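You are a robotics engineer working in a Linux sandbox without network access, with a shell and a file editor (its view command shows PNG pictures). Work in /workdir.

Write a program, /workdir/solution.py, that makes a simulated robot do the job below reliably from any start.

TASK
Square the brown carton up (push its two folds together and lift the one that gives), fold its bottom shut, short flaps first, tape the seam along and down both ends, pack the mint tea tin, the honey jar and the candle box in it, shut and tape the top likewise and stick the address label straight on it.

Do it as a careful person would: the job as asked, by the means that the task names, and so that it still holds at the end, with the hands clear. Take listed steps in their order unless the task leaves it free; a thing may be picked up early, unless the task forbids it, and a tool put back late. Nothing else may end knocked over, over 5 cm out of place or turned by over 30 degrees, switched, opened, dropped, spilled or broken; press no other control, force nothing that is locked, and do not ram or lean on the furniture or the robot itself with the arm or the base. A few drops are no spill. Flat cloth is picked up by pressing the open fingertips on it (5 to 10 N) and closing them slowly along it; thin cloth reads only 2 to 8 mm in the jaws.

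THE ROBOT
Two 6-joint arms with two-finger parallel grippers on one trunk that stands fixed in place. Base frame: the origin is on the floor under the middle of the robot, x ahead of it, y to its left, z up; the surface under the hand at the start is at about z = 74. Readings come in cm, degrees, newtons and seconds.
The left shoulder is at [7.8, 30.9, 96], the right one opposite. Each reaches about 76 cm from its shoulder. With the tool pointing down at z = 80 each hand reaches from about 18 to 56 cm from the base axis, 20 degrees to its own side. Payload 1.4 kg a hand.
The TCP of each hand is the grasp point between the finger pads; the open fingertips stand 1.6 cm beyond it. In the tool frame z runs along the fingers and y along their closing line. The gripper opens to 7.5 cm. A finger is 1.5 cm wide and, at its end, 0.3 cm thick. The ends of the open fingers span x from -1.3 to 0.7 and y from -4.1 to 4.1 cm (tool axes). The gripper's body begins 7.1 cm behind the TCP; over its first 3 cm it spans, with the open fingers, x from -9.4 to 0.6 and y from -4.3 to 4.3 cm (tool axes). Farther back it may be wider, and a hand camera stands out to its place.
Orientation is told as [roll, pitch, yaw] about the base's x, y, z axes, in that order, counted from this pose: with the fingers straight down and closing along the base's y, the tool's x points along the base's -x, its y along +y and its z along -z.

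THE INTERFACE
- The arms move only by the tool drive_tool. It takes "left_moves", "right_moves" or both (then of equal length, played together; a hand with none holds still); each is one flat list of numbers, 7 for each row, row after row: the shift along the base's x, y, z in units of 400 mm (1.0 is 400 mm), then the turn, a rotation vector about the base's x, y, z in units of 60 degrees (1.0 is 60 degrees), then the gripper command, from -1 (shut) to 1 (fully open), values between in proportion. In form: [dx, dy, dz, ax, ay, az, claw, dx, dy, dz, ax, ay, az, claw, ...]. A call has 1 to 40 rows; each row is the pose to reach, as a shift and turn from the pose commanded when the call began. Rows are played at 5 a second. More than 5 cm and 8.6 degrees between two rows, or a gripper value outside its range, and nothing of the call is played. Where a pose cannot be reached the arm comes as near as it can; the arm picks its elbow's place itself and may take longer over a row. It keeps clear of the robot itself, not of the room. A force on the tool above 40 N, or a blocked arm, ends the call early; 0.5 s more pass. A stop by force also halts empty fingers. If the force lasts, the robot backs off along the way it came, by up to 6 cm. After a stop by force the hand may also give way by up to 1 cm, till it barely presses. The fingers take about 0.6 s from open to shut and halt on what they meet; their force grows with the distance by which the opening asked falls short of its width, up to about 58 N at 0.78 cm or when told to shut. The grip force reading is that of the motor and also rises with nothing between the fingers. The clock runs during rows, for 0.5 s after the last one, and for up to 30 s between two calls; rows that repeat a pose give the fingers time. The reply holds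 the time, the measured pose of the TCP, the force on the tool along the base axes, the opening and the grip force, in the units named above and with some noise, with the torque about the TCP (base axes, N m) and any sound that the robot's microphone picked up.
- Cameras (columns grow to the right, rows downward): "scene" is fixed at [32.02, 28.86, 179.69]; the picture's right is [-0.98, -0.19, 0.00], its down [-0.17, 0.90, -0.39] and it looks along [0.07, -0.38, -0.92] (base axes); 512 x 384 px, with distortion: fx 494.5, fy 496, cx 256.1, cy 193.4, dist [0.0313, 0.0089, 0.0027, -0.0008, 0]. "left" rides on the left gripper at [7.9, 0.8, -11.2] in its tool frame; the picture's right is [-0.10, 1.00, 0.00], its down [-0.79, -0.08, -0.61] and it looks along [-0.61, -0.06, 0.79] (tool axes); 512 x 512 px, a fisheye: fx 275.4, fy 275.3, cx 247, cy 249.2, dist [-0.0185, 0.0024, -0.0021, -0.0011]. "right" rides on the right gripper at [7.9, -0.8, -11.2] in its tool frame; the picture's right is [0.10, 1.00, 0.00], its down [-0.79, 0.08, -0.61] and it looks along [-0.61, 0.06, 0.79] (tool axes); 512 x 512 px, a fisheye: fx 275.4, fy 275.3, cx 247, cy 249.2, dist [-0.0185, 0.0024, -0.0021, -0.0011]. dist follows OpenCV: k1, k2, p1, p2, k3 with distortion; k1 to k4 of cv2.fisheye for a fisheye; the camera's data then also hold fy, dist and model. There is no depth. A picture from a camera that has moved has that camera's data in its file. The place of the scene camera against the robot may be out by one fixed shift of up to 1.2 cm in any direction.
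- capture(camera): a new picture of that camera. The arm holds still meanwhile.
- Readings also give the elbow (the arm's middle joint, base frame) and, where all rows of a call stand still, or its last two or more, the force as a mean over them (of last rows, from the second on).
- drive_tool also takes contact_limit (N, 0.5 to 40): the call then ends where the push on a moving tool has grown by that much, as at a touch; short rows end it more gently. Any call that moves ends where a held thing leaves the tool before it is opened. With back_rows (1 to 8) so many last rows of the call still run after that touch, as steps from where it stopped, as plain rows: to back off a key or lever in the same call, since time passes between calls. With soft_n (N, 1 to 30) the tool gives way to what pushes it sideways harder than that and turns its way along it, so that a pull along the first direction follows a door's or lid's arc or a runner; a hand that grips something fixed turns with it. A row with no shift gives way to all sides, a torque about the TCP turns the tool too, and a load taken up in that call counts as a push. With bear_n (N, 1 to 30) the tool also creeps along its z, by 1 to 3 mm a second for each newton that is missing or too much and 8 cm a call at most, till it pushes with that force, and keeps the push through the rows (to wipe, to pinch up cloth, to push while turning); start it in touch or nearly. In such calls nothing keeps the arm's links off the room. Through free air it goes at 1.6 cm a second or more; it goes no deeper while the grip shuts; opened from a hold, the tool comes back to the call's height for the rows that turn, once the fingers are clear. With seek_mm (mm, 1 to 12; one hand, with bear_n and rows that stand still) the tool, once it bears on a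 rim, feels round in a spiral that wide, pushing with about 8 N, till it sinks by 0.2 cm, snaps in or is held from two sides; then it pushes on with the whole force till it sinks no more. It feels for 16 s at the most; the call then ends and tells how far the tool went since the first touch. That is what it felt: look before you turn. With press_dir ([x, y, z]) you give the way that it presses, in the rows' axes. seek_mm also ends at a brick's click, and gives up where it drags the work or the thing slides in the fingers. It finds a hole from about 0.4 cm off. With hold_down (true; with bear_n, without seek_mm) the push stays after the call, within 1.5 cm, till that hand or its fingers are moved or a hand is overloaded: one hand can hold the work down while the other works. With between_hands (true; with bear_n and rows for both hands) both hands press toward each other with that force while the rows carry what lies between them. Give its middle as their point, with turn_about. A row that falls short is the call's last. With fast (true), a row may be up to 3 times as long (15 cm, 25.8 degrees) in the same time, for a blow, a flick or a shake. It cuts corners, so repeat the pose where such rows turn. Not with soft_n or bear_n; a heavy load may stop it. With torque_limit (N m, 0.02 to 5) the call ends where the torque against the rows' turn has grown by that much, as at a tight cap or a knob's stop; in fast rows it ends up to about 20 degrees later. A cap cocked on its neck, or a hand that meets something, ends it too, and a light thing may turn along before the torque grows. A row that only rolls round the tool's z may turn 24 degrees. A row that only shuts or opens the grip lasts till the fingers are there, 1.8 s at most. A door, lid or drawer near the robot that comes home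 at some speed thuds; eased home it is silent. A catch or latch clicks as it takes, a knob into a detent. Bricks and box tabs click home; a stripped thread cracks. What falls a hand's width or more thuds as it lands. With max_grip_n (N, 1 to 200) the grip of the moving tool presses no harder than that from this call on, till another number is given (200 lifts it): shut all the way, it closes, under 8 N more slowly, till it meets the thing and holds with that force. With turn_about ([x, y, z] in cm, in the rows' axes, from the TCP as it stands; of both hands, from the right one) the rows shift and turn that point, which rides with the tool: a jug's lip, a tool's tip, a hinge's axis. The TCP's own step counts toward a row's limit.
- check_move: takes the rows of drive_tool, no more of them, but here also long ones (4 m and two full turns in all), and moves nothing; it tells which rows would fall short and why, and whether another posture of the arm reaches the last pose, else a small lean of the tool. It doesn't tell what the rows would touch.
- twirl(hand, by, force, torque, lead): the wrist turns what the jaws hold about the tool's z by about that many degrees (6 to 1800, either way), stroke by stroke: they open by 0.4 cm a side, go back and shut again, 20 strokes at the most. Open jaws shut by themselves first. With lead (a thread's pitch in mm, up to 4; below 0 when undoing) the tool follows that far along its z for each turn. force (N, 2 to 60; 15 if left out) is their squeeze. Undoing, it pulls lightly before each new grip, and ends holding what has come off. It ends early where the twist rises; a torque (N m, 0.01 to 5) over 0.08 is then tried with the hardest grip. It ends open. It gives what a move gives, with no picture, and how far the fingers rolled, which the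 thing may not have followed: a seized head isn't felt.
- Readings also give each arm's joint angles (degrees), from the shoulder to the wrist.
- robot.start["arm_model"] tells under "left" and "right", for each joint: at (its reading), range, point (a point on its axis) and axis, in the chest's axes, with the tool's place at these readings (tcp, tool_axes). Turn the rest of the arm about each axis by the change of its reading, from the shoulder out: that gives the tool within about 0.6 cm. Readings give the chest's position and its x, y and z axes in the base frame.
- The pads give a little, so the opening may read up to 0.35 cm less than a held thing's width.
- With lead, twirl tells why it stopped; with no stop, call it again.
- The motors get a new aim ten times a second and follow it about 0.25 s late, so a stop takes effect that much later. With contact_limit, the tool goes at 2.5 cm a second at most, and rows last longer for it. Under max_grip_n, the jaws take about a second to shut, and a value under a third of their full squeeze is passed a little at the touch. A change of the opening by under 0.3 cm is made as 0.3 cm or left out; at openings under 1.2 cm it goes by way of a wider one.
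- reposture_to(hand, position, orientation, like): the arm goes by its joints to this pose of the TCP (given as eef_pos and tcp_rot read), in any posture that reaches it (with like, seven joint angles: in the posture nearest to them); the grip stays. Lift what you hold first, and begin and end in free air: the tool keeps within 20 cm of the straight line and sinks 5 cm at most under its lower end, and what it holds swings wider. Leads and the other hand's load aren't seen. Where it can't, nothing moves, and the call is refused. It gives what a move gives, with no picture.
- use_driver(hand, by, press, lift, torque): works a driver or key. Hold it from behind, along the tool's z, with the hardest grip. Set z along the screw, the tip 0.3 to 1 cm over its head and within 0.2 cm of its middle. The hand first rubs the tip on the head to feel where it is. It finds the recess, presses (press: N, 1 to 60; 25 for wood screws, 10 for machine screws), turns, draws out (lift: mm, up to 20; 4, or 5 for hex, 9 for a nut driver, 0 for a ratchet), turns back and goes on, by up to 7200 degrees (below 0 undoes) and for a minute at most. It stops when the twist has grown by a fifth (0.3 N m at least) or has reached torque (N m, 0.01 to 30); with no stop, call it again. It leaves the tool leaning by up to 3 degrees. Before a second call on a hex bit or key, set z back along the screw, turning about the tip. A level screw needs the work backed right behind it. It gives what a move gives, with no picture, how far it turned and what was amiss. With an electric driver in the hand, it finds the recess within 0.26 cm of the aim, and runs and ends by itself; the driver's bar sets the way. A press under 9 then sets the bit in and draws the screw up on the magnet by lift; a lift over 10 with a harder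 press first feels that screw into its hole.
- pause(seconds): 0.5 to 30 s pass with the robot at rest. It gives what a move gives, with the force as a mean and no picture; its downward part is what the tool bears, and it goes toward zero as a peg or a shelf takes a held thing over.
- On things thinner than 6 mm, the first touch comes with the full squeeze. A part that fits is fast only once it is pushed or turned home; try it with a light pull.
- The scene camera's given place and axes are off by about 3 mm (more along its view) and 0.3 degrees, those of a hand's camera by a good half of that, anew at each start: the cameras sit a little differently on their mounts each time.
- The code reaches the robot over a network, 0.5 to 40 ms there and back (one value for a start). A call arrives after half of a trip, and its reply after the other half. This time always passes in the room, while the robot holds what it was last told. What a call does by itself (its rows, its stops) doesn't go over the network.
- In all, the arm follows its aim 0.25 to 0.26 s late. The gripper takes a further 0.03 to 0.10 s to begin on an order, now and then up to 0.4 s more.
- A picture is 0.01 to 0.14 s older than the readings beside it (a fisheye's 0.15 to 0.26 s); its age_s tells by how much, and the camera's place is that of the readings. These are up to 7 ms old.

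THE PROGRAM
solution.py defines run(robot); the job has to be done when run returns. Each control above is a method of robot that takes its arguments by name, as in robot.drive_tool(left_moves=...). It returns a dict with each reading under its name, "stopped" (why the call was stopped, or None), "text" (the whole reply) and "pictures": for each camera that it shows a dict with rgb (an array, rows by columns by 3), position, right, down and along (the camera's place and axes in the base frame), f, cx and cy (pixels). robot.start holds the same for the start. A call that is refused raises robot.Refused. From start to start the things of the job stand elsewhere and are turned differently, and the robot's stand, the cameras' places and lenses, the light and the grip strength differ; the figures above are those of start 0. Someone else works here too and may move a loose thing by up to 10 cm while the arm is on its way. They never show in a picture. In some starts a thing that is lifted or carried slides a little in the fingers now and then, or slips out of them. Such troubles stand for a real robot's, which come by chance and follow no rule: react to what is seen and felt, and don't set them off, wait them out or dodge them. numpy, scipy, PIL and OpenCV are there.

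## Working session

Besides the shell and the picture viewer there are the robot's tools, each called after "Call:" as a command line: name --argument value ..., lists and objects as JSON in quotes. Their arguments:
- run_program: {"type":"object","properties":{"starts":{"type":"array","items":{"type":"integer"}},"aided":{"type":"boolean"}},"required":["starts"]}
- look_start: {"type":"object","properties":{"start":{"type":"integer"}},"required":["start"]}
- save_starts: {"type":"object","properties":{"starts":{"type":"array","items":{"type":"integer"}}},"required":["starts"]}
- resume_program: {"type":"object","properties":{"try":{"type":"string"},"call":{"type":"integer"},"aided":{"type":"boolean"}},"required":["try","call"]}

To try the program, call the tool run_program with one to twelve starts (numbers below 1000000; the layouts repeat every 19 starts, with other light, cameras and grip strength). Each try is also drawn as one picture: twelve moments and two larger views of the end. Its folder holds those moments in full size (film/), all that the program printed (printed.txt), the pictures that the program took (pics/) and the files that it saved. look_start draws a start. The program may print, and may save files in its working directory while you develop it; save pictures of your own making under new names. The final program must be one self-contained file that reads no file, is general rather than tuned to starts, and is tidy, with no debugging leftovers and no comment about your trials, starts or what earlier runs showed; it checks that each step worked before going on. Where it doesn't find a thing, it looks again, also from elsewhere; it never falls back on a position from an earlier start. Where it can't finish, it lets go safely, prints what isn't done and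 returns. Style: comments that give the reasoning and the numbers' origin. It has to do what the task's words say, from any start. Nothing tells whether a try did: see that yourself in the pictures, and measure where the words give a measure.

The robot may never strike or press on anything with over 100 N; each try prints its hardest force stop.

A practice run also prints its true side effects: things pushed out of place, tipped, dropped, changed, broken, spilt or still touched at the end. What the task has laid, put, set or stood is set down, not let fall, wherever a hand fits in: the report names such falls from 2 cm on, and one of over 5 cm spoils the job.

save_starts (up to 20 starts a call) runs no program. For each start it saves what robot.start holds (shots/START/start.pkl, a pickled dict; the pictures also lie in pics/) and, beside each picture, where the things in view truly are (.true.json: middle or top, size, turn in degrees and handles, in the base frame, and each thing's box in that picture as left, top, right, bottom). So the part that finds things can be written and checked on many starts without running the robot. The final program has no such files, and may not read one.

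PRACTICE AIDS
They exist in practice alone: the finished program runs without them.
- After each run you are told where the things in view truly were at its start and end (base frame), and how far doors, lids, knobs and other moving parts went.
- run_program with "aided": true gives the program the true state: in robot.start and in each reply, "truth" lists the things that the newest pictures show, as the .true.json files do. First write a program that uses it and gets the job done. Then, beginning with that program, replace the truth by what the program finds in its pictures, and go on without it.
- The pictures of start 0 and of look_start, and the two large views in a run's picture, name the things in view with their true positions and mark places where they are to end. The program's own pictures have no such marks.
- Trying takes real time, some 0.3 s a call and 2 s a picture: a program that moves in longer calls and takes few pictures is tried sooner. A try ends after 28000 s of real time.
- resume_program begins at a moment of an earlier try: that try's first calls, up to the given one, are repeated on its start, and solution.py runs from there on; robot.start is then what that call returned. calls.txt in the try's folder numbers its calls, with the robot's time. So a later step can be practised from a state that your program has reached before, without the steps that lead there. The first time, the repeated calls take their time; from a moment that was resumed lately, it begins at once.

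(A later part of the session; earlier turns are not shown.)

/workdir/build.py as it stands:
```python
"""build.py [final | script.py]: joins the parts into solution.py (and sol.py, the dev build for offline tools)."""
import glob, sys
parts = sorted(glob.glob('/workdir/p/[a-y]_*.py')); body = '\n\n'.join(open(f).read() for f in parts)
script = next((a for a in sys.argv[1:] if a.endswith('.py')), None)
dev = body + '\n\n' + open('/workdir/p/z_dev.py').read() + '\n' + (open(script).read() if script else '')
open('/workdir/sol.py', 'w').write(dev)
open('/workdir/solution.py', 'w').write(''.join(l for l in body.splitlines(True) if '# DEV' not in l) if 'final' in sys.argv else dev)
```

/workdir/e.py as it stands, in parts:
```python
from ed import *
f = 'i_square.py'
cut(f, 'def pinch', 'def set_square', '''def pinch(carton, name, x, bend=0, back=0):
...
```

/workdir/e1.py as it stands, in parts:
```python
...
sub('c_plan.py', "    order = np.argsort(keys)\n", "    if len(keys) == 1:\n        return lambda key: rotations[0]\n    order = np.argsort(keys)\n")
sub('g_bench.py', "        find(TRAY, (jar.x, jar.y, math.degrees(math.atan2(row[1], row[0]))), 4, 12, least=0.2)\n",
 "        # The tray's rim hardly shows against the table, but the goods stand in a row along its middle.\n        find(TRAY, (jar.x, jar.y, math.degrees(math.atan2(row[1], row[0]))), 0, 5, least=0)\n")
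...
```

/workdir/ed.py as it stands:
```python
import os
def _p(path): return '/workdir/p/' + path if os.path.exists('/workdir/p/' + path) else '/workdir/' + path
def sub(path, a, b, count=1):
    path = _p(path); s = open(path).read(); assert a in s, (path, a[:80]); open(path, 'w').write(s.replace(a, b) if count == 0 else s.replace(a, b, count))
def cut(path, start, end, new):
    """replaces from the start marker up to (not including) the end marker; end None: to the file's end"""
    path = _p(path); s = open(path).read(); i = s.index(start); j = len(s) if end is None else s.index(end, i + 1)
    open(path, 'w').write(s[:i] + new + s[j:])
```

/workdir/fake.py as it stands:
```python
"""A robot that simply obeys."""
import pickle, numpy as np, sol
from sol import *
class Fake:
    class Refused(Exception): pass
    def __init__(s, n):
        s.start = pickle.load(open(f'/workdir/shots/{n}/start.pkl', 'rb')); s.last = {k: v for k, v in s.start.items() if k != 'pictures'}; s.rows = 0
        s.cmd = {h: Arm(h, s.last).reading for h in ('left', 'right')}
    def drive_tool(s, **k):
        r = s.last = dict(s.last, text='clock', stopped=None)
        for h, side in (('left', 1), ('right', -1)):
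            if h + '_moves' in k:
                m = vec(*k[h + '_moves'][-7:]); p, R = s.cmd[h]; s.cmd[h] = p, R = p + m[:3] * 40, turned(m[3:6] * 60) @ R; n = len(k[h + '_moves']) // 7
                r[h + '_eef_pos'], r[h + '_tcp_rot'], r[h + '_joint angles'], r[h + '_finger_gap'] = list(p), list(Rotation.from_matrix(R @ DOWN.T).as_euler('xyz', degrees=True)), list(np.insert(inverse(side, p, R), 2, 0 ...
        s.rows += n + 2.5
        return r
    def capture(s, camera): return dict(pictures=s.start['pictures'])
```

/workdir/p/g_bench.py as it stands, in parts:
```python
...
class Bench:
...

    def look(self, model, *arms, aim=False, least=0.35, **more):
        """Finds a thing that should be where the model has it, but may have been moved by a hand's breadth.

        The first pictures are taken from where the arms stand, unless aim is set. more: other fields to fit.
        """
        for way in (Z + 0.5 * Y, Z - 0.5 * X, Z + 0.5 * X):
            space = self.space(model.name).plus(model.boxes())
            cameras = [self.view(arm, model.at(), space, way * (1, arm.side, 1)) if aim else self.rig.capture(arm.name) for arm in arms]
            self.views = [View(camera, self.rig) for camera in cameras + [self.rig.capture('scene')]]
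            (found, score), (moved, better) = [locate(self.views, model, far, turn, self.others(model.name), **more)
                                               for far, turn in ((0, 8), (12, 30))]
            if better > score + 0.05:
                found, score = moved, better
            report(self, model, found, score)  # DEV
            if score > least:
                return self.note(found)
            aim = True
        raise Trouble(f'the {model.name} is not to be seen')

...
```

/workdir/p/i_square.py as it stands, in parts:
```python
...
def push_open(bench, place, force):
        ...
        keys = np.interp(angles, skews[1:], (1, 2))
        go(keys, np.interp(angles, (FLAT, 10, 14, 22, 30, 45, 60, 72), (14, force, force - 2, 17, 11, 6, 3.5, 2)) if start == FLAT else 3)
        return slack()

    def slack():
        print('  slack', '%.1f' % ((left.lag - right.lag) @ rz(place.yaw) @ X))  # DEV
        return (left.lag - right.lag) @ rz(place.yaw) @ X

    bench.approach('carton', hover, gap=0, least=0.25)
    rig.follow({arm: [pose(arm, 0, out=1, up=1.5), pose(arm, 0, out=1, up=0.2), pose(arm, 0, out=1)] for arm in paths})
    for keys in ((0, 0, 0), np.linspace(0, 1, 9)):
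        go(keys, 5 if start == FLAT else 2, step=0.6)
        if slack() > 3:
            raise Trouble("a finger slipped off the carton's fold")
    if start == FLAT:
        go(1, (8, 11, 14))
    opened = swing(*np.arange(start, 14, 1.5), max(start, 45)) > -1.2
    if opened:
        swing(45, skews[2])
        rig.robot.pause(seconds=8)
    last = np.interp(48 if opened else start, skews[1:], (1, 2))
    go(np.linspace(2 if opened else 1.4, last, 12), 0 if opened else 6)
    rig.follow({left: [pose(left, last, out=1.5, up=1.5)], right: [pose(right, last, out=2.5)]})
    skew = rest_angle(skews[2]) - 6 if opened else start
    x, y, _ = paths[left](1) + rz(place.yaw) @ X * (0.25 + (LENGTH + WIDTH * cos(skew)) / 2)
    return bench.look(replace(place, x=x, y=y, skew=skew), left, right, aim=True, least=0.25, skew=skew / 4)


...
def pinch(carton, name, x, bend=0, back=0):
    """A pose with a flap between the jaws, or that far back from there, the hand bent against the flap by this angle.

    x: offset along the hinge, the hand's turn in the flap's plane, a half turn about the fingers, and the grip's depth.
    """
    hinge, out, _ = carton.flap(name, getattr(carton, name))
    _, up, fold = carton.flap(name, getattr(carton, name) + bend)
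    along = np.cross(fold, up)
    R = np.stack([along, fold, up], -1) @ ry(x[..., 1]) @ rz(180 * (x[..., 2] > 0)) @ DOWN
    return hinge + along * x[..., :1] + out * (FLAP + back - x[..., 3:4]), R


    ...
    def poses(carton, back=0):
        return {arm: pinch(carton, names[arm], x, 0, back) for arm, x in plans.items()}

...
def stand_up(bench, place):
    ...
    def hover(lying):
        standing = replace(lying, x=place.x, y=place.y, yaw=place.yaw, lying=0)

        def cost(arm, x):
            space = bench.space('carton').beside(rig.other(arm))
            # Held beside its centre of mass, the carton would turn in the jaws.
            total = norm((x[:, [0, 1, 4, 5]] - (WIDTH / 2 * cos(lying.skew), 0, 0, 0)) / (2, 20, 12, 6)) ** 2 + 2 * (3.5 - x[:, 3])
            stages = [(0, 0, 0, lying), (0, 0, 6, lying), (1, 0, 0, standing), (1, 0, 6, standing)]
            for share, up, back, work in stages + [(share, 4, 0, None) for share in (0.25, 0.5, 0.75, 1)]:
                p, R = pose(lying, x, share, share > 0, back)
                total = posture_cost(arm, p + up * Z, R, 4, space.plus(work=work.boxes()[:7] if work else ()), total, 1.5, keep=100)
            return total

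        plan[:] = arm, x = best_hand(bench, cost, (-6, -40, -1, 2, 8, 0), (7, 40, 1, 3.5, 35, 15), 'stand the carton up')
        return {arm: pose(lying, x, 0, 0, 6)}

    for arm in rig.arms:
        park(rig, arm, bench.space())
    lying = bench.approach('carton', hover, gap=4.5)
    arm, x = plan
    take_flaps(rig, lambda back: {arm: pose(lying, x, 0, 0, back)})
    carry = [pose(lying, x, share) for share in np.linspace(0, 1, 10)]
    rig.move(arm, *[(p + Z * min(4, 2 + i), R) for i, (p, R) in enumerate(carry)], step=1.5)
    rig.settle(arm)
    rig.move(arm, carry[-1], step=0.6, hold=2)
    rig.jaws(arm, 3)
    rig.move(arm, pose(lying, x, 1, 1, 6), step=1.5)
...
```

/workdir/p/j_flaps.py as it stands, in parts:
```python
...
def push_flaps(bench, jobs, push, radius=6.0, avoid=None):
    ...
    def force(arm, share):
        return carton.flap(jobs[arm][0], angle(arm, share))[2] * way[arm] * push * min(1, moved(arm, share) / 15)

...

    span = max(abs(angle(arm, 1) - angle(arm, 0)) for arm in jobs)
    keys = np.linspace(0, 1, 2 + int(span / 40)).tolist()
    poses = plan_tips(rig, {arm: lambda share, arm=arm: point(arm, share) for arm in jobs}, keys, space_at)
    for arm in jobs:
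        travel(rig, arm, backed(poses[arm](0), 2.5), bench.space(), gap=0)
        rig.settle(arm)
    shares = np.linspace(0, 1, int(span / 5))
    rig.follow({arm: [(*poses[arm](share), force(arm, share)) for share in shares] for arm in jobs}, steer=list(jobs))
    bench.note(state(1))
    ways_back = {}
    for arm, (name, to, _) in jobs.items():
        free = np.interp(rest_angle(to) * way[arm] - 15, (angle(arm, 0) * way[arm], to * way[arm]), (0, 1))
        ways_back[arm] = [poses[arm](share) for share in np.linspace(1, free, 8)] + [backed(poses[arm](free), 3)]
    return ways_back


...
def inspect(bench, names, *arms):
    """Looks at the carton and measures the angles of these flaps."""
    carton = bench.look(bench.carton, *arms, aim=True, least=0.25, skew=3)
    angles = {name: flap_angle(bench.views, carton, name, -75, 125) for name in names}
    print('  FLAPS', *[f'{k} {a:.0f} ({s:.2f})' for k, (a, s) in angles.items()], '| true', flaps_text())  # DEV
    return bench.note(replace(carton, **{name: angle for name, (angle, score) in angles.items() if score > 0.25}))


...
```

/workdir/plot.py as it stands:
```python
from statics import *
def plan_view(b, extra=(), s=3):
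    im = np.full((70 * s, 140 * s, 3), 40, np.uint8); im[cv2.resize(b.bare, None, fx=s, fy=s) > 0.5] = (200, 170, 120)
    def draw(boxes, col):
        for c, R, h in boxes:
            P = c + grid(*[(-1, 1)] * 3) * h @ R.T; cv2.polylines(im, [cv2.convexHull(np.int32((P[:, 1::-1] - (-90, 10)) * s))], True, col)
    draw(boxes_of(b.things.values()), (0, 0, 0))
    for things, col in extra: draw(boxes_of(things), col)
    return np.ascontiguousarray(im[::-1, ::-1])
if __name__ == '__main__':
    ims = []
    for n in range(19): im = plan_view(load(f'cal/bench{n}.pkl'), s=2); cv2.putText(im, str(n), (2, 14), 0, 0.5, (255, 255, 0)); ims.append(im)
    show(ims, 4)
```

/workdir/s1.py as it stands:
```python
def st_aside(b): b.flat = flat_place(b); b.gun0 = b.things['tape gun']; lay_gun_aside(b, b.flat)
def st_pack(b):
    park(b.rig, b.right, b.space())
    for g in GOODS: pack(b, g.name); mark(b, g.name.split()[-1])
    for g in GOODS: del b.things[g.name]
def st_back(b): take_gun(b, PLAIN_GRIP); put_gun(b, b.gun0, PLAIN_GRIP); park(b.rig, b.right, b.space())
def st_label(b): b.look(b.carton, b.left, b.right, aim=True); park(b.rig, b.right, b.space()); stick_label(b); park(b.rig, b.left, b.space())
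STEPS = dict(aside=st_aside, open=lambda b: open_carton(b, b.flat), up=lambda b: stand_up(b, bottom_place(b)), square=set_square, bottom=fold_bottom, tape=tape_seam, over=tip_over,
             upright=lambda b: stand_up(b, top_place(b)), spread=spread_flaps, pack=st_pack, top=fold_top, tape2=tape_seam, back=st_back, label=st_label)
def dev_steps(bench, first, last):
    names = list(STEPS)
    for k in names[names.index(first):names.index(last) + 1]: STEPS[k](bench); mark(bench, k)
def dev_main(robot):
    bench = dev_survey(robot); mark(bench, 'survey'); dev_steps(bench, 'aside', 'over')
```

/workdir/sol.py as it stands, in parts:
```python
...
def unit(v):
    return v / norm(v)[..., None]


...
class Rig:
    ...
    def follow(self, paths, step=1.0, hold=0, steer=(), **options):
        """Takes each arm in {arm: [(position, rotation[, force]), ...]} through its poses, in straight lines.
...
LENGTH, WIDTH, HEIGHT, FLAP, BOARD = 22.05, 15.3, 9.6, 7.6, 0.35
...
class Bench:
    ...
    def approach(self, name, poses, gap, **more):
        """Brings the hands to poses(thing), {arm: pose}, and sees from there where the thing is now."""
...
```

```bash
cd /workdir && cat p/k_tape.py p/l_pack.py p/m_label.py p/z_dev.py; cat lo.sh t2.py
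```

```text
# ---------------------------------------------------------------- taping

# The roller's way over the carton, in its frame: u, w, the handle's angle to the direction of travel along the seam,
# and the force along u and w. The roller's radius is 1.2 cm. Tape pays out while the handle leads; leant far back
# over the tape, the gun cuts it about 2 cm behind the roller. So it has to be moving up when it first touches.
STROKE_START = vec((15, -2.8, 125, 0, 0), (12.9, -2.0, 125, 0, 0), (12.4, -1.0, 125, -3, 0), (12.4, 0.5, 124, -4.5, 0),
                   (12.4, 4.5, 120, -4.5, 0), (12.2, 6.6, 112, 0, 0), (10.8, 7.2, 105, 0, 0), (9.5, 6.3, 100, 0, -3), (8, 6.3, 100, -0.7, -5),
                   (2, 6.3, 100, -0.7, -5))
STROKE_SEAM = vec((-4, 6.3, 85, -0.7, -5), (-9, 6.3, 68, -0.7, -5), (-10.5, 6.5, 60, -0.7, 0), (-12.5, 7.2, 48, -0.7, 0), (-14.3, 6.8, 38, -0.7, 0),
                  (-14.3, 4, 38, 0, 0))
STROKE_END = vec((-12.4, 3.6, 38, 2, 0), (-12.4, 3, 38, 4, -0.7), (-12.4, -1.3, 38, 4, -0.7), (-12.4, -1.3, 44, 4, 0), (-12.4, -1.3, 56, 4, 0))
STROKE_AWAY = vec((-15.5, -0.5, 56, 0, 0), (-16.5, 9, 65, 0, 0))


def gun_pose(carton, u, w, lean):
    R = carton.R @ ry(lean) @ rx(90)
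    return carton.at(u, 0, w) + R @ (HANDLE - ROLLER), R @ WORK_GRIP


def work_place(bench, carton, wish, give, room):
    """A place where the carton can be folded and taped: the stroke takes nearly all the range of the right wrist."""
    gone = [good.name for good in GOODS if carton.under]
    arm, space = bench.right, Space(BODY + boxes_of(bench.others('carton', GUN.name, *gone)))
    held, arm.held = arm.held, gun_in_hand(WORK_GRIP)

    def awkward(places):
        cartons = replace(carton, x=places[:, 0], y=places[:, 1], yaw=places[:, 2])
        total = norm((places - wish) / give) ** 2
        for u, w, lean, _, _ in (STROKE_START[0], STROKE_START[4], STROKE_SEAM[4], STROKE_END[2], STROKE_END[4], STROKE_AWAY[0]):
            total = posture_cost(arm, *gun_pose(cartons, u, w, lean), HANDLE_WIDTH, space, total, room=2.5, keep=150)
        return total - norm((places - wish) / give) ** 2

    place = bench.best_place(carton, wish, give, np.vstack([balls(rectangle(0, 0, 0, LENGTH, WIDTH, 4)[:, 0], 3), room]), awkward)
    arm.held = held
    return place


def tape_seam(bench):
    """Tapes up the right end, along the seam and down the left end, while the left hand holds flaps and carton."""
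    rig, left, right = bench.rig, bench.left, bench.right
    park(rig, left, bench.space())
    rest = take_gun(bench, WORK_GRIP)
    carton = bench.look(bench.carton, left, aim=True)
    shut = replace(carton, near=90, far=90)
    top = HEIGHT / 2 + BOARD

    def roll(points):
        rows = []
        for u, w, lean, along, up in points:
            p, R = gun_pose(carton, u, w, lean)
            force = carton.R @ vec(along, 0, up)
            rows.append((p, R, np.r_[force, np.cross(carton.at(u, 0, w) - p, force)]))
        rig.move(right, *rows)
        p, R = right.pose; print('  roller', fmt((p + R @ ((ROLLER - HANDLE) @ WORK_GRIP) - carton.at()) @ carton.R), 'want', points[-1], rig.heard)  # DEV

    def beside_gun(points):
        space = bench.space('carton').plus(work=shut.boxes())
        for u, w, lean, _, _ in points:
            space = space.beside(right, right.solve(*gun_pose(carton, u, w, lean))[0], HANDLE_WIDTH)
        return space

    def press(pose, push):
        rig.move(left, *[(*raised(pose, up), -Z * push * (1 - up / 7)) for up in np.linspace(4, 0, 9)], hold=2)

    # The open left hand presses both long flaps down, until enough tape lies on them.
    u, turn, lean, flip = grid((-7, -6, -5), range(-20, 21, 5), range(0, 61, 4), (0, 180)).T
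    hold = best_pose(left, carton.at(0, 0, top) + u[:, None] * carton.R[:, 0], carton.R @ rz(turn) @ ry(-lean) @ rz(flip) @ DOWN, 6,
                     beside_gun(STROKE_START[[4, -1]]), (turn / 10) ** 2 + (lean / 30) ** 2, above=6.5)
    travel(rig, left, raised(hold, 6.5), bench.space(), gap=6)
    rig.settle(left)
    press(hold, 13)
    bench.note(shut)
    travel(rig, right, gun_pose(carton, *STROKE_START[0, :3]), bench.space())
    rig.settle(right)
    rig.heard = ''
    roll(STROKE_START)
    left.trim = np.zeros(6)
    rig.move(left, raised(hold, 3))
    if not carton.under:
        # The empty carton is so light that the tape would drag it along, so the left hand holds it down beside the seam.
        u, way, lean, turn = grid((-7, -4, -1), range(-90, 10, 10), range(20, 66, 7), range(0, 360, 20)).T
        brace = best_pose(left, carton.at(0, 5.3, top) + u[:, None] * carton.R[:, 0], carton.R @ rz(way) @ ry(-lean) @ rz(turn) @ DOWN, 0,
                          beside_gun([STROKE_START[-1], *STROKE_SEAM[[0, 1, 3, 4]], *STROKE_END[[2, 4]]]), (u / 6) ** 2 + (lean / 40) ** 2, above=4)
        travel(rig, left, raised(brace, 4), bench.space(), gap=0)
        rig.settle(left)
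        press(brace, 14)
    else:
        park(rig, left, bench.space())
    roll(STROKE_SEAM)
    rig.heard = ''
    roll(STROKE_END)
    roll(STROKE_AWAY)
    if not carton.under:
        left.trim = np.zeros(6)
        rig.move(left, raised(brace, 3))
        park(rig, left, bench.space())
    put_gun(bench, rest, WORK_GRIP)
# ---------------------------------------------------------------- packing

GOODS = (TIN, JAR, CANDLES)
TRAY_FLOOR, CARTON_FLOOR = 0.6, 0.75      # above the table
# For each good: its size, the turn after which it looks the same, and the ranges of u and v for its middle in the carton.
# The right end stays free, so that the flap there can be bent in far enough to stay down.
PACKING = {TIN.name: ((5, 5, 6.8), 90, (-7.6, -7), (2.8, 4)), JAR.name: ((5, 5, 6.4), 1, (-7.5, -5.5), (-4, -2.8)),
           CANDLES.name: ((9, 4.6, 5), 180, (-0.3, 1.8), (-4, 4))}


def plan_packing(bench, arm, good):
    """The grip, in the good's frame, and the tool's pose and the good's place as it is set down in the carton."""
    size, period, u_range, v_range = PACKING[good.name]
    size, carton = vec(*size), bench.carton
    gap, space = size[1] + 1, bench.space(good.name).beside(bench.rig.other(arm))
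    shell = grid([-1, 0, 1], [-1, 0, 1], [0.3, 0.65, 1]) * size * (0.5, 0.5, 1) * ((0.8, 0.8, 1) if period == 1 else 1)

    def poses(x):
        """x: the grip's turn, lean, depth and offset; the good's turn in the carton, its two tilts and its place."""
        turn, lean, depth, offset, final, tilt_u, tilt_v, u, v = x.T
        G = rz(np.round(turn / period) * period) @ ry(lean) @ DOWN
        g = point_of(offset, 0, size[2] - depth) - G @ TIP
        final = np.round(final / min(period, 90)) * min(period, 90)
        R = carton.R @ rx(tilt_u) @ ry(tilt_v) @ rz(final)
        foot = carton.at() + point_of(u, v, 0) @ carton.R.T
        foot[:, 2] = TABLE + CARTON_FLOOR - (grid([-1, 1], [-1, 1], [0]) * size / 2 @ R.transpose(0, 2, 1))[..., 2].min(1)
        return (g, G), (foot, R), final

    def cost(x):
        (g, G), (foot, R), _ = poses(x)
        points = foot[:, None] + shell @ R.transpose(0, 2, 1)
        total = (x[:, 1] / 50) ** 2 + 2 * (2.2 - x[:, 2]) + (x[:, 3] / 2) ** 2 + (x[:, 5] ** 2 + x[:, 6] ** 2) / 100
        total += 9 * np.maximum(((points - carton.at()) @ carton.R[:, 0]).max(1) - 4, 0) ** 2
        take, leave = (good.at(0, 0, TRAY_FLOOR) + g @ good.R.T, good.R @ G), (foot + apply(R, g), R @ G)
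        total += sum(strain(arm.solve(*pose)[1]) for pose in (take, raised(take, 7), leave, raised(leave, 4))) / 2
        best = np.argsort(total)[:300]
        total[best] += 9 * np.maximum(1.2 - box_distance(points[best], space.things).min(1), 0) ** 2 - 999
        for pose in (leave, raised(leave, 3), take):
            total = posture_cost(arm, *pose, gap, space, total, room=1.5, keep=200)
        return total + 999

    slack = (size[0] - 5) / 2
    x, least = search(cost, (-180, -45, 1.3, -slack, -180, -15, -15, u_range[0], v_range[0]),
                      (180, 45, 2.2, slack, 180, 15, 15, u_range[1], v_range[1]), 8000, 6)
    cost(x[None]); print('  pack', good.name, arm.name, x, '%.0f' % least)  # DEV
    if least > 60:
        raise Trouble(f'the {arm.name} hand cannot set the {good.name} into the carton')
    (g, G), (foot, R), final = poses(x[None])
    place = replace(good, x=foot[0, 0], y=foot[0, 1], yaw=carton.yaw + final[0], z=TABLE + CARTON_FLOOR - TRAY_FLOOR)
    return (g[0] + TRAY_FLOOR * Z, G[0]), (foot[0] + R[0] @ g[0], R[0] @ G[0]), place


def way_out(bench, arm, pose, up, gap, name):
    """Poses from a set-down to above the flaps. The higher the hand is, the more it may swing. up: of the good, in the tool frame."""
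    rng, stages, space = np.random.default_rng(0), [], bench.space(name).beside(bench.rig.other(arm))
    for height in range(3, 19, 3):
        swing = rng.random((400, 1)) * ((height - 3) / 15) ** 0.7
        rotations = turned(rng.normal(0, 30, (400, 3)) * swing) @ pose[1]
        positions = pose[0] + Z * height + rng.normal(0, (4, 4, 0), (400, 3)) * swing
        stages.append((positions, rotations, 10 * (1 - (rotations @ up)[:, 2]), space))
    return thread(arm, stages, gap, 6, 200)[0]


def pack(bench, name):
    rig, arm = bench.rig, bench.left
    size = vec(*PACKING[name][0])
    gap, plan = size[1] + 1, []

    def hover(good):
        plan[:] = plan_packing(bench, arm, good)
        return {arm: (good.at(*plan[0][0]) + 7 * Z, good.R @ plan[0][1])}

    good = bench.approach(name, hover, gap=gap + 1)
    (g, G), leave, place = plan
    rig.move(arm, (good.at(*g) + 3 * Z, good.R @ G), step=1.5)
    rig.settle(arm)
    rig.shift(arm, -3 * Z, step=0.8, hold=1)
    rig.jaws(arm, 0, max_grip_n=20)
    if abs(arm.gap - size[1]) > 0.45:
        raise Trouble(f'the fingers missed the {name}')
    rig.shift(arm, 7 * Z, step=1.5)
    filling = grid([-1, 1], [-1, 1], [0, 0.5, 1]) * (size - 2) * (0.5, 0.5, 1) + (1 + TRAY_FLOOR) * Z
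    arm.held, arm.load = balls((filling - g) @ G, 1.15), (2, vec(0, 0, 3))
    way = way_out(bench, arm, leave, G[2], gap, name)
    travel(rig, arm, way[-1], bench.space(name), upright=G[2])
    rig.settle(arm)
    rig.move(arm, *way[::-1], step=1.2)
    rig.settle(arm)
    rig.move(arm, leave, step=0.5, hold=2)
    arm.let_go()
    rig.jaws(arm, gap)
    rig.move(arm, *way, step=1.5, hold=2)
    bench.look(place, arm, least=0.2)
# ---------------------------------------------------------------- the label

LABEL_LENGTH, LABEL_HEIGHT = 11.4, 7.5


def label_pose(point, yaw, pitch, x):
    """The fingertips at this point, one above and one under a label that runs along yaw. x: turn in its plane, and a half turn."""
    return tip_at(point, rz(yaw) @ ry(pitch) @ rz(x[..., 0]) @ rx(180 * (x[..., 1] > 0)) @ frame(X, Y))


def stick_label(bench):
    """Peels the label off by its free end, rolls it onto the top from the far end on, and presses it down."""
    rig, carton, plan = bench.rig, bench.carton, []
    top, reach = HEIGHT / 2 + BOARD, LABEL_LENGTH - 1.4

    def laying(yaw, angle, x):
        """The label hangs about 12 degrees below the fingers' line. It lies on the near flap, as the leaflet shows it."""
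        end = carton.at(0, -2.8, top) + rz(yaw) @ X * LABEL_LENGTH / 2
        return label_pose(end + rz(yaw) @ ry(angle) @ X * -reach, yaw, 36, x)

    def taking(label, x, back=0, up=0):
        return label_pose(label.at(1.2 - LABEL_LENGTH / 2 - back, 0, LABEL_HEIGHT + up), label.yaw, x[..., 2], x)

    def hover(label):
        options = []
        for arm, yaw in ((bench.left, carton.yaw), (bench.right, carton.yaw + 180)):
            space = bench.space(LABEL.name, 'carton').plus(work=label.boxes() + carton.boxes()).beside(rig.other(arm))

            def cost(x):
                total = (x[:, 0] / 25) ** 2 + ((x[:, 2] - 12) / 8) ** 2 + 3 * (arm is bench.right)
                for pose in (taking(label, x), taking(label, x, 4), taking(label, x, 10, 6), laying(yaw, 48, x), laying(yaw, 9, x)):
                    total = posture_cost(arm, *pose, 1.5, space, total, room=1, keep=100)
                return total

            x, least = search(cost, (-45, -1, 8), (45, 1, 32), 400, 2)
            cost(x[None]); print('  label', arm.name, x, '%.0f' % least)  # DEV
            options.append((least, arm, yaw, x))
        plan[:] = least, arm, yaw, x = min(options, key=lambda option: option[0])
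        if least > 100:
            raise Trouble('no hand can bring the label to the carton')
        return {arm: taking(label, x, 4)}

    label = bench.approach(LABEL.name, hover, gap=2.2)
    _, arm, yaw, x = plan
    rig.move(arm, taking(label, x, 3.5))
    rig.settle(arm)
    rig.move(arm, taking(label, x), step=0.6, steer=[arm])
    rig.jaws(arm, 0, max_grip_n=15)
    rig.move(arm, taking(label, x, 3, 1.5), taking(label, x, 10, 6))
    # The label's far end, hanging down.
    p, R = laying(yaw, 48, x)
    arm.held = balls((carton.at(0, -2.8, top) + grid([LABEL_LENGTH / 2], [-3, 3], [0]) @ rz(-yaw) - p) @ R, 1)
    travel(rig, arm, raised((p, R), 4), bench.space())
    rig.settle(arm)
    rig.move(arm, *[laying(yaw, angle, x) for angle in np.linspace(48, 4.5, 12)], step=0.7)
    arm.let_go()
    rig.jaws(arm, 1.2)
    for back, up in ((1.5, 0.3), (2.5, 0.5), (3, 4)):
        rig.shift(arm, rz(yaw) @ vec(-back, 0, up))
    # The open fingers press on both its halves at once.
    across = carton.R @ np.array([ry(lean) @ rz(flip) @ DOWN for lean, flip in grid(range(-50, 51, 5), (0, 180))])
    space = bench.space('carton').plus(work=carton.boxes())
    spots = np.linspace(4.4, -4.4, 5) * (1 if yaw == carton.yaw else -1)
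    pose = plan_tips(rig, {arm: lambda u: carton.at(u, -2.8, top)}, spots[::4], lambda *_: space, {arm: lambda _: across}, 3.5)[arm]
    travel(rig, arm, raised(pose(spots[0]), 3), bench.space(), gap=3.5)
    for u in spots:
        rig.move(arm, raised(pose(u), 1.5), pose(u), *[(*pose(u), -Z * push) for push in (5, 10, 10, 10, 10, 3)], raised(pose(u), 1.5))
    rig.shift(arm, 4 * Z)
# ---------------------------------------------------------------- DEV ONLY
import pickle, sys, time, contextlib, traceback, os
np.set_printoptions(precision=1, suppress=True, linewidth=200)
class Dev:
    n = 0; truth = {}; fresh = {}; pics = []; calls = 0
def note_truth(reply):
    Dev.fresh = {t['name'].replace('brown carton ', ''): t for t in reply.get('truth', [])}; Dev.truth.update(Dev.fresh)
def fmt(v, d=1): return ' '.join(f'{x:.{d}f}' for x in v)
def flaps_text():
    T = Dev.fresh; sh = lambda k: ''.join(w[0].upper() if w == 'back' else w[0] for w in k.split()[:2])
    out = [f"{sh(k)}={t['now']:.0f}" for k, t in sorted(T.items(), key=lambda k: k[0].split()[1:]) if 'now' in t and 'flap' in k and abs(t['now']) > 1.5 and not ('bottom' in k and abs(t['now'] - 90) < 0.5)]
    for k in ('left wall', 'right wall', 'back wall'):
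        if k in T: out.append('th=%.0f' % (T[k]['now'] if k[0] != 'b' else 180 - T[k]['now'])); break
    if 'brown carton' in T: t = T['brown carton']; out.append(f"{fmt(t['centre'])} y{t['yaw']:.0f} t{t['tilt']}")
    return ' '.join(out)
class Spy:
    def __init__(s, robot): s.r = robot; s.start = robot.start; s.Refused = robot.Refused; note_truth(robot.start)
    def __getattr__(s, k):
        def call(**kw):
            r = getattr(s.r, k)(**kw); Dev.n += 1; note_truth(r); Dev.reply = r; return r
        return call
_drive, _capture = Rig.drive, Rig.capture
def drive(self, part, options):
    try: _drive(self, part, options)
    finally:
        extra = [l for l in Dev.reply['text'].split('\n') if not l.startswith(('clock', 'left_', 'right_', 'chest', 'left joints', 'right joints'))]
        print(f'[{Dev.n}]', ' | '.join(f"{a.name[0]} {fmt(a.goal[0] + a.goal[1] @ TIP)} e {fmt(a.lag)} F {fmt(Dev.reply[a.name + '_force'], 0)}" + (f' gap {a.gap}' if abs(a.gap - a.grip) > 0.15 else '') for a in part[0]), '|', flaps_text(), *(['!!', Dev.reply['stopped'], *extra] if extra or Dev.reply['stopped'] else []))
def capture(self, name):
    c = _capture(self, name); c.truth = dict(Dev.truth); c.fresh = set(Dev.fresh); c.n = Dev.n; Dev.pics.append(c); return c
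Rig.drive, Rig.capture = drive, capture
class Pickler(pickle.Pickler):
    def persistent_id(s, o):
        if isinstance(o, Spy): return 'robot'
        if isinstance(o, type) and o.__name__ in globals() and globals()[o.__name__] is o and o.__module__ == __name__: return 'class:' + o.__name__
def save(obj, path):
    with open(path, 'wb') as f: Pickler(f).dump(obj)
def load(path, robot=None):
    with open(path, 'rb') as f:
        u = pickle.Unpickler(f); u.persistent_load = lambda k: robot if k == 'robot' else globals()[k[6:]]; return u.load()
TRUE = {'mint tea tin': ('mint tea tin', 0, 90), 'honey jar': ('honey jar', 0, 1e-3), 'candle box': ('candle box', 0, 180), 'tray': ('gift tray', 0, 180), 'label': ('address label', 90, 360), 'tape gun': ('red tape gun', 0, 360)}
def true_carton(T):
    for a, b in (('left wall', 'right wall'), ('brown carton', 'back wall')):
        if a in T and b in T and 'brown carton' in T: return (vec(*T[a]['centre']) + T[b]['centre']) / 2, T['brown carton']['yaw']
def error_of(t, T):
    if t.name == 'carton':
        c = true_carton(T)
        if c: return vec(*(t.at() - c[0]), wrap(t.yaw - c[1], 180))
    elif t.name in TRUE and TRUE[t.name][0] in T:
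        k, dy, period = TRUE[t.name]; return vec(t.x - T[k]['centre'][0], t.y - T[k]['centre'][1], 0, wrap(t.yaw - T[k]['yaw'] - dy, period))
def report(bench, model, found, score):
    e = error_of(found, Dev.truth); g = getattr(bench, 'gauge', 0)
    print('  LOOK', found.name, fmt((found.x, found.y, found.yaw)), ('skew %.0f' % found.skew if found.name == 'carton' else ''), 'moved', fmt((found.x - model.x, found.y - model.y, found.yaw - model.yaw)), 'score %.2f' % score, 'err', '?' if e is None else fmt(e - g))
    for c in Dev.pics[-len(bench.views):]: c.found = found
def mark(bench, name):
    views, bench.views = bench.views, []; save((bench, Dev.n, Dev.truth), f'state_{name}.pkl'); bench.views = views
    print('MARK', name, 'call', Dev.n, 'cpu %.0f' % time.process_time(), 'clock', Dev.reply.get('clock') if isinstance(Dev.reply, dict) else '')
def dev_survey(robot):
    rig = Rig(robot); cameras = calibration_views(rig); fit_rig(rig, cameras); bench = Bench(rig)
    bench.find_all(cameras + bench.survey_pictures())
    E = {k: error_of(t, Dev.truth) for k, t in bench.things.items()}; E = {k: e for k, e in E.items() if e is not None}
    bench.gauge = np.median(list(E.values()), 0) * (1, 1, 0, 0) if E else 0
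    print('gauge', bench.gauge, *[f'| {k[:3]} {fmt(e - bench.gauge)}' for k, e in E.items()])
    return bench
def run(robot):
    t = time.time()
    with open('out.txt', 'w', buffering=1) as f, contextlib.redirect_stdout(f):
        try: dev_main(Spy(robot))
        except Exception: traceback.print_exc(file=f); sys.stderr.write('EXC\n')
    for c in Dev.pics: c.rgb = c.mask = None
    save(Dev.pics, 'pics.pkl'); print('wall', round(time.time() - t), 'cpu', round(time.process_time()))
#!/bin/bash
# lo.sh RUN START [FROM] [TO]: the log from/to a pattern
python3 - "$@" <<'PY'
import sys,re,glob,os
r,s=sys.argv[1:3]; L=open(glob.glob(f'/workdir/runs/{int(r):03d}_start{s}/out.txt')[0]).read().splitlines()
a=sys.argv[3] if len(sys.argv)>3 else 'MARK survey'; i=next((k for k,l in enumerate(L) if a in l),0); L=L[i:]
if len(sys.argv)>4: j=next((k for k,l in enumerate(L) if sys.argv[4] in l and k),len(L)); L=L[:j+1]
out=[]; tb=[]
for l in L:
    if l.startswith('  File'): tb.append(l.split()[-1]); continue
    if l.startswith('Traceback') or (tb and l.startswith('    ')): continue
    if tb: l=l+' '+'>'.join(tb[2:]); tb=[]
    l=re.sub(r'      m -?\d+ c -?[\d.]+','',l) if not os.environ.get('M') else l
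    if os.environ.get('Q') and l.startswith('[') and '!!' not in l: continue
    out.append(l[:int(os.environ.get('W',190))])
print('\n'.join(out[-int(os.environ.get('N',200)):]))
PY
from dry import *
import copy, re, traceback
sol.shear0 = sol.shear; sol.flaps_text = lambda: ''; sol.flap_angle = lambda v, c, n, a, b: (getattr(c, n), 1); Obey.pause = lambda s, **k: None
ims = []; V = '-v' in sys.argv; last = next((a for a in sys.argv[1:] if a in STEPS), 'label')
for n in [int(a) for a in sys.argv[1:] if a.isdigit()]:
    b = bench_of(n); t0 = time.process_time(); b0 = copy.copy(b); b0.things = dict(b.things); shown = []; out = io.StringIO()
    def mk(b, k):
        print('MARK', k, '%.0f' % (time.process_time() - t0))
        if k in ('aside', 'up', 'upright'): shown.append(([b.things['tape gun'], b.flat] if k == 'aside' else [b.carton], {'aside': (255, 0, 0), 'up': (0, 0, 255), 'upright': (0, 140, 0)}[k]))
    sol.mark = mk
    with contextlib.redirect_stdout(out):
        try: dev_steps(b, 'aside', last)
        except Trouble as e: print('!!', e, [f.name for f in traceback.extract_tb(e.__traceback__)][2:])
    L = out.getvalue().splitlines()
    if V: print('\n'.join(l for l in L if 'FLAPS' not in l and 'roller' not in l))
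    else:
        s = ''; cur = {}
        for l in L:
            if l.startswith('  tips'): w = l.split(); cur[w[1]] = w[3]
            elif l.startswith('  place'): s += ' @' + ','.join(x.split('.')[0] for x in l.split()[-5:-2]) + '(%.0f)' % float(l.split()[-1])
            elif re.search(r' (hand|pack|label) .*\] ', l): s += ' ' + l.split()[-1]
            elif l.startswith('MARK'): s += (' ' + '/'.join(cur.values()) if cur else '') + ' ' + l.split()[1][:4] + '|'; cur = {}
            elif l.startswith('!!'): s += ' ' + l
        print(n, '%.0fs' % (time.process_time() - t0), s, flush=True)
    ims.append(plan_view(b0, shown, 2))
show(ims, 4)
```

```bash
cd /workdir && python3 - <<'E'
from ed import *
sub('i_square.py', "    return hinge + along * x[..., :1] + out * (FLAP + back - x[..., 3:4]), R", "    return hinge + along * x[..., :1] + out * (FLAP - x[..., 3:4]) + unit(out + 2 * up) * back, R")
sub('i_square.py', "lying = bench.approach('carton', hover, gap=4.5)", "lying = bench.approach('carton', hover, gap=6)")
E
python3 build.py s1.py; (python3 t2.py 7 15 4 14 0 up > a.txt &  python3 t2.py 2 3 12 16 18 up > b.txt; wait); cat a.txt b.txt
```

```text
7 2s  @36,-32,-86(4) @42,-66,23(11) asid| 17/9 open| @37,-20,-58(17) 112 !! neither hand can stand the carton up ['<lambda>', 'stand_up', 'approach', 'hover', 'best_hand']
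15 2s  @40,-32,-89(2) @39,-68,10(5) asid| 12/5 open| @35,-22,-58(0) 84 up|
4 2s  @38,-32,-87(3) @37,-66,32(6) asid| 14/4 open| @36,-21,-58(0) 62 up|
14 2s  @38,-28,-86(0) @30,-67,21(4) asid| 14/6 open| @33,-21,-64(4) 60 up|
0 2s  @40,-30,-89(2) @42,-64,19(2) asid| 12/2 open| @36,-21,-58(0) 60 up|
2 2s  @39,-25,-91(2) @44,-60,31(4) asid| 14/15 open| @34,-21,-61(1) 35 up|
3 2s  @40,-25,-95(1) @35,-58,8(4) asid| 11/4 open| @36,-21,-58(0) 11 up|
12 2s  @39,-20,-89(0) @38,-58,36(0) asid| 13/24 open| @36,-21,-57(0) 22 up|
16 2s  @39,-21,-91(0) @32,-58,34(2) asid| 12/3 open| @33,-21,-63(2) 14 up|
18 2s  @41,-22,-85(0) @37,-60,10(1) asid| 13/7 open| @36,-20,-58(0) 15 up|
```

```bash
cd /workdir && python3 t2.py 7 15 up -v | tail -30; cat dry.py | head -60
```

```text
  place carton 36.7 -32.5 -86.3 cost 4.5
  place tape gun 42.8 -66.0 23.2 cost 11.3
MARK aside 0
  tips right cost 248 [[-0.42, 0.04, -0.91], [-0.35, 0.08, -0.93]]
  tips left cost 9 [[-0.01, -0.17, -0.98], [0.11, -0.62, -0.77]]
  tips right cost 17 [[-0.42, 0.04, -0.91], [-0.18, 0.09, -0.98]]
  tips left cost 9 [[-0.01, -0.17, -0.98], [0.11, -0.62, -0.77]]
  slack 0.0
  slack 0.0
  slack -0.0
  slack -0.0
MARK open 0
  place carton 37.8 -20.6 -58.4 cost 16.9
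      m 7 c 1.3      m 12 c -1.7      m 15 c 1.1      m 2 c 1.9      m 33 c 13.7      m 27 c 14.1      m 15 c 14.0      m 6 c 12.5  hand stand the carton up right [  6.3 -31.2   0.9   3.4  31.   11.8] 112
!! neither hand can stand the carton up ['<lambda>', 'stand_up', 'approach', 'hover', 'best_hand']
  place carton 40.6 -32.1 -89.2 cost 2.4
  place tape gun 39.1 -68.5 10.1 cost 5.4
MARK aside 0
  tips right cost 165 [[-0.34, 0.02, -0.94], [-0.26, 0.1, -0.96]]
  tips left cost 5 [[-0.15, -0.47, -0.87], [-0.06, -0.63, -0.77]]
  tips right cost 12 [[-0.26, 0.02, -0.97], [-0.17, 0.1, -0.98]]
  tips left cost 5 [[-0.15, -0.47, -0.87], [-0.06, -0.63, -0.77]]
  slack 0.0
  slack 0.0
  slack -0.0
  slack -0.0
MARK open 0
  place carton 35.9 -22.1 -58.4 cost 0.2
      m 3 c -0.2      m 4 c 0.6      m 26 c -0.5      m 14 c 4.2      m 35 c 13.4      m 37 c 14.1      m 25 c 12.8      m 18 c 11.4  hand stand the carton up right [ 3.9 20.6 -0.6  2.4 33.6  6.8] 84
MARK up 2
"""dry runs: a robot that obeys and eyes that see what is expected"""
from plot import *
import sol, io, contextlib
from fake import Fake
class Obey(Fake):
    def __init__(s, rig):
        s.start = {}; s.rows = 0; s.cmd = {a.name: a.command for a in rig.arms}; s.last = {}; s.rig = rig
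        for a in rig.arms:
            s.last.update({a.name + '_force': [0, 0, 0], a.name + '_finger_gap': a.gap})
    def drive_tool(s, **k):
        for a in s.rig.arms: k.setdefault(a.name + '_moves', [0] * 6 + [a.grip / 3.75 - 1])
        r = Fake.drive_tool(s, **k)
        for a in s.rig.arms:
            if a.grip == 0: r[a.name + '_finger_gap'] = s.width(a, k)
        return r
    def width(s, a, k):
        if 'max_grip_n' in k: s.__dict__[a.name] = {200: 2.17, 30: 0.3, 20: 4.8, 15: 0.05}[k['max_grip_n']]
        elif a.gap > 2.5 and not len(a.held): s.__dict__[a.name] = 0
        return s.__dict__.get(a.name, 0)
def look(self, model, *arms, aim=False, **k):
    if aim:
        for a in arms: self.view(a, model.at(), self.space(model.name).plus(model.boxes()), Z + 0.5 * Y * a.side)
    return self.note(model)
Bench.look = look; Rig.capture = lambda s, n: None; Rig.settle = lambda s, a: None; Rig.drive = sol._drive; Arm.lead = lambda s, q, h, p: 0 * q
def bench_of(n):
    b = load(f'cal/bench{n}.pkl'); b.rig.robot = Obey(b.rig); b.views = []
    j, c, t = b.things['honey jar'], b.things['candle box'], b.things['mint tea tin']; b.note(replace(TRAY, x=j.x, y=j.y, yaw=math.degrees(math.atan2(c.y - t.y, c.x - t.x))))
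    return b
```

View /workdir/v/a.png

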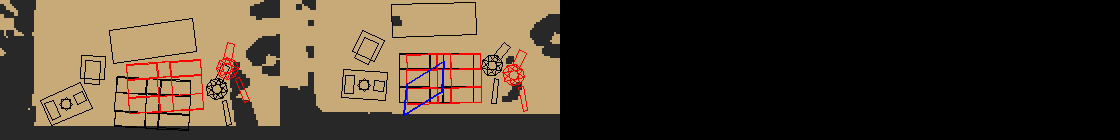

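```bash
cd /workdir && python3 - <<'E'
from ed import *
sub('i_square.py', "(7, 40, 1, 3.5, 35, 15)", "(7, 40, 1, 3.5, 46, 15)")
sub('i_square.py', "/ (2, 20, 12, 6))", "/ (2, 20, 10, 6))")
E
python3 build.py s1.py; (python3 t2.py 7 15 4 14 0 up -v > a.txt &  python3 t2.py 2 3 12 16 18 up -v > b.txt; wait); grep -h "stand the" a.txt b.txt
```

```text
      m 4 c 2.6      m 10 c -0.3      m 17 c -0.3      m 3 c 4.6      m 40 c 12.9      m 27 c 14.0      m 15 c 14.0      m 7 c 13.1  hand stand the carton up right [  3.  -11.7   0.6   3.4  41.8   8.1] 84
      m 2 c 3.5      m 1 c 2.8      m 18 c 1.4      m 5 c 4.0      m 40 c 13.6      m 30 c 14.1      m 17 c 14.4      m 9 c 13.7  hand stand the carton up right [  5.3 -15.6   0.5   3.5  39.7   7.8] 26
      m 3 c 3.2      m 6 c 1.1      m 16 c 1.1      m 3 c 3.4      m 40 c 13.1      m 27 c 13.8      m 15 c 14.7      m 7 c 13.9  hand stand the carton up right [  5.5 -19.9   0.4   3.5  40.1   7.2] 27
      m 8 c 1.3      m 6 c 0.9      m 16 c 1.6      m 4 c 2.0      m 30 c 14.1      m 28 c 14.3      m 15 c 14.4      m 7 c 13.6  hand stand the carton up right [  6.8 -39.    0.6   3.5  30.8  11.7] 27
      m 3 c 0.7      m 4 c 1.3      m 17 c 0.3      m 3 c 5.8      m 39 c 13.7      m 30 c 13.9      m 16 c 11.5      m 8 c 11.8  hand stand the carton up right [ 3.8 11.5 -0.3  2.7 38.6  2.3] 44
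      m 6 c 1.5      m 9 c 1.3      m 21 c 1.4      m 7 c 7.0      m 39 c 13.0      m 31 c 13.8      m 19 c 13.4      m 12 c 12.7  hand stand the carton up right [ 4.  -1.1 -0.2  3.3 40.7  5. ] 20
      m 8 c 1.4      m 10 c 1.4      m 18 c 1.4      m 11 c 7.0      m 36 c 13.5      m 35 c 14.3      m 25 c 13.2      m 15 c 12.6  hand stand the carton up right [ 4.3 -1.8 -0.3  3.3 33.1  7.8] 14
      m 12 c 1.4      m 14 c 0.9      m 14 c 1.6      m 6 c 7.1      m 42 c 12.7      m 33 c 13.4      m 18 c 12.6      m 10 c 12.8  hand stand the carton up right [ 4.2 -3.8 -0.6  3.5 39.5  5.8] 21
      m 8 c 1.7      m 10 c 1.3      m 20 c 1.9      m 6 c 7.4      m 38 c 13.3      m 34 c 14.1      m 20 c 12.7      m 11 c 12.3  hand stand the carton up right [ 3.5 -3.7 -0.3  3.5 36.6  4.8] 17
      m 5 c 1.5      m 9 c 1.8      m 20 c 1.4      m 6 c 6.9      m 39 c 11.5      m 31 c 12.5      m 18 c 13.0      m 10 c 12.9  hand stand the carton up right [ 4.  -0.2 -0.   3.2 36.5  6. ] 18
```

```bash
cd /workdir && cat data.py x1.py ed.py; grep -h FLAPS runs/08[15]_start*/out.txt | cut -c1-200
```

```text
from sol import *
import glob, json
def rundir(n): return f'/workdir/runs/{79 if n < 10 else 80:03d}_start{n}'
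def calib(n): return load(f'/workdir/cal/{n}.pkl')
def show(ims, cols, path='v/a.png', scale=1):
    ims = [np.clip(i, 0, 255).astype(np.uint8) for i in ims]; ims = [np.dstack([i] * 3) if i.ndim == 2 else i for i in ims]
    h, w = max(i.shape[0] for i in ims), max(i.shape[1] for i in ims); rows = -(-len(ims) // cols); out = np.zeros((rows * h, cols * w, 3), np.uint8)
    for k, i in enumerate(ims): out[k // cols * h:k // cols * h + i.shape[0], k % cols * w:k % cols * w + i.shape[1]] = i
    if scale != 1: out = cv2.resize(out, None, fx=scale, fy=scale, interpolation=cv2.INTER_AREA if scale < 1 else cv2.INTER_CUBIC)
    cv2.imwrite(path, out[..., ::-1])
def dev_main(robot):
    bench, n, Dev.truth = load('/workdir/runs/085_start12/state_aside.pkl', robot); Dev.n = n; rig = bench.rig; L, Rr = rig.arms
    S = {}
    def where():
        t = Dev.truth['brown carton']; S['yaw'] = t['yaw']; U = S['U'] = rz(t['yaw']) @ X; c = vec(*t['centre'][:2], TABLE) + bench.gauge[:3]
        S[L], S[Rr] = c - U * 11.2, c + U * 26.4
    def pose(arm, k, up=0., out=0., F=0., down=0.):
        lean, along, turn, gap, z = k; U = S['U']
        Rs = [rz(S['yaw'] + turn) @ rx(along) @ ry(-lean * arm.side) @ rz(90 + f) @ DOWN for f in (0, 180)]
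        pt = S[arm] + Z * (z + up) - U * arm.side * out
        def at(R):
            if gap == 0: return tip_at(pt - U * arm.side * 0.25, R)
            return tip_at(pt + R[:, 1] * np.sign(R[:, 1] @ U) * arm.side * gap / 2, R)
        R = max(Rs, key=lambda R: arm.solve(*at(R))[1])
        return *at(R), U * arm.side * F - Z * down
    def th():
        T = Dev.fresh; return T['left wall']['now'] if 'left wall' in T else 180 - T['back wall']['now']
    def trial(kl, kr, first=False):
        where(); L.grip, Rr.grip = kl[3], kr[3]
        if min(L.solve(*pose(L, kl)[:2])[1], Rr.solve(*pose(Rr, kr)[:2])[1]) < 1: print('>> unreachable', kl, kr); return
        if first:
            for a, k in ((L, kl), (Rr, kr)): travel(rig, a, pose(a, k, 3, 1)[:2], bench.space(), a.grip)
        rig.follow({L: [pose(L, kl, 2, 1), pose(L, kl, 0.3, 1), pose(L, kl, 0, 1, down=2)], Rr: [pose(Rr, kr, 2, 1), pose(Rr, kr, 0.3, 1), pose(Rr, kr, 0, 1)]})
        rig.follow({L: [pose(L, kl, F=F, down=3) for F in (0, 2, 4, 6, 8)], Rr: [pose(Rr, kr, F=F) for F in (0, 2, 4, 6, 8)]}, step=0.3)
        slack = (L.lag - Rr.lag) @ S['U']
        out = f'>> L {kl} R {kr} slack {slack:.1f} z {L.lag[2]:.1f} {Rr.lag[2]:.1f}:'
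        def go(kl, kr, ups, Fs):
            rig.follow({L: [pose(L, kl, F=F, down=3) for F in Fs], Rr: [pose(Rr, kr, u, F=F) for u, F in zip(ups, Fs)]}); return f' {th():.1f}'
        def plus(k, d): return (k[0] + d, *k[1:])
        if slack < 2.6:
            S['yaw'] = -90; S['U'] = -Y; S[L], S[Rr] = vec(37, -4, TABLE), vec(37, -41.6, TABLE)
            rig.follow({L: [pose(L, kl, F=8, down=3)], Rr: [pose(Rr, kr, F=8)]}, step=0.5)
            if (L.lag - Rr.lag) @ S['U'] < 2.6:
                z0 = Rr.tip[2]; out += ' zr %.1f' % (z0 - TABLE)
                out += go(kl, kr, (0, 0.2, 0.5, 0.8), (11, 14, 17, 17)); F = 17
                while th() < 5 and F < 29 and (L.lag - Rr.lag) @ S['U'] < 5: F += 3; out += go(kl, kr, (1.4, 1.5), (F, F))
                out += f' F {F} ({norm(vec(*Dev.reply["left_force"])):.0f} {norm(vec(*Dev.reply["right_force"])):.0f})'
                go(kl, kr, (1, 0.3, 0, 0), (17, 14, 10, 4))
        rig.follow({L: [pose(L, kl, 0.2, 0.3), pose(L, kl, 2, 1)], Rr: [pose(Rr, kr, 0.2, 0.3), pose(Rr, kr, 2, 1)]})
        print(out, f'rest {th():.1f}')
    first = True; L0 = (16, 0, 0, 0, 0.1); L1 = (36, 0, 0, 0, 0.1)
    todo = [(l, r) for r in [(12, 0, 0, 0, 0.25), (0, 0, 0, 0, 0.25), (22, 0, 0, 0, 0.25), (30, 0, 0, 0, 0.25), (30, 0, 0, 0, 0.5), (30, 0, 0, 0, 0.75), (12, 0, 0, 0, 0.7), (15, 0, 0, 7.5, 0.6), (15, 0, 0, 7.5, 0.8), (15, 0, 0, 7.5, 1.0), (0, 0, 0, 7.5, 0.6)] for l in (L0, L1)]
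    todo += [((lean, 0, 0, 7.5, z), (12, 0, 0, 0, 0.25)) for lean, z in ((12, 0.1), (25, 0.15), (40, 0.2))]
    for kl, kr in todo:
        try: trial(kl, kr, first); first = False
        except Trouble as e:
            print('>> !!', kl, kr, e)
            for a in rig.arms: rig.shift(a, 3 * Z - S['U'] * a.side)
import os
def _p(path): return '/workdir/p/' + path if os.path.exists('/workdir/p/' + path) else '/workdir/' + path
def sub(path, a, b, count=1):
    path = _p(path); s = open(path).read(); assert a in s, (path, a[:80]); open(path, 'w').write(s.replace(a, b) if count == 0 else s.replace(a, b, count))
def cut(path, start, end, new):
    """replaces from the start marker up to (not including) the end marker; end None: to the file's end"""
    path = _p(path); s = open(path).read(); i = s.index(start); j = len(s) if end is None else s.index(end, i + 1)
    open(path, 'w').write(s[:i] + new + s[j:])
  FLAPS left 2 (0.32) right 2 (0.25) near 0 (0.40) far -4 (0.48) | true lb=87 rb=98 th=87 31.4 -25.0 86.4 y-56 t90
  FLAPS near 2 (0.52) far 39 (0.53) | true fb=5 lb=86 rb=97 Bb=41 th=88 35.8 -21.9 86.4 y-71 t90
  FLAPS left 96 (0.80) right 94 (0.79) near -12 (0.70) far -15 (0.64) | true fb=-14 Bb=-14 lb=96 rb=95 th=89 29.8 -25.1 86.4 y-56 t90
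  FLAPS near 51 (0.56) far 50 (0.75) | true fb=50 lb=96 rb=95 Bb=52 Bt=2 th=88 31.9 -22.9 86.4 y-56 t90
  FLAPS left 102 (0.60) right 102 (0.61) near -14 (0.54) far -14 (0.65) | true fb=-15 rb=104 lb=104 Bb=-13 th=87 28.7 -26.6 86.4 y-59 t90
  FLAPS near 40 (0.48) far 44 (0.63) | true fb=39 lb=98 Bb=47 rb=98 th=87 31.5 -22.4 86.4 y-63 t90
```

```bash
cd /workdir && python3 - <<'E'
from ed import *
sub('g_bench.py', "aim=False, least=0.35, **more", "aim=False, least=0.25, **more")
sub('i_square.py', "gap=0, least=0.25)", "gap=0)")
sub('i_square.py', "aim=True, least=0.25, skew=skew / 4", "aim=True, skew=skew / 4")
sub('j_flaps.py', "aim=True, least=0.25, skew=3", "aim=True, skew=3")
sub('j_flaps.py', "    rig.follow({arm: [(*poses[arm](share), force(arm, share)) for share in shares] for arm in jobs}, steer=list(jobs))\n",
 "    rig.follow({arm: [(*poses[arm](share), force(arm, share)) for share in shares] for arm in jobs}, steer=list(jobs))\n")
sub('s1.py', "dev_steps(bench, 'aside', 'over')", "dev_steps(bench, 'aside', 'label')")
sub('l_pack.py', "least > 60", "least > 100")
E
python3 build.py s1.py
```

```text
(no output)
```

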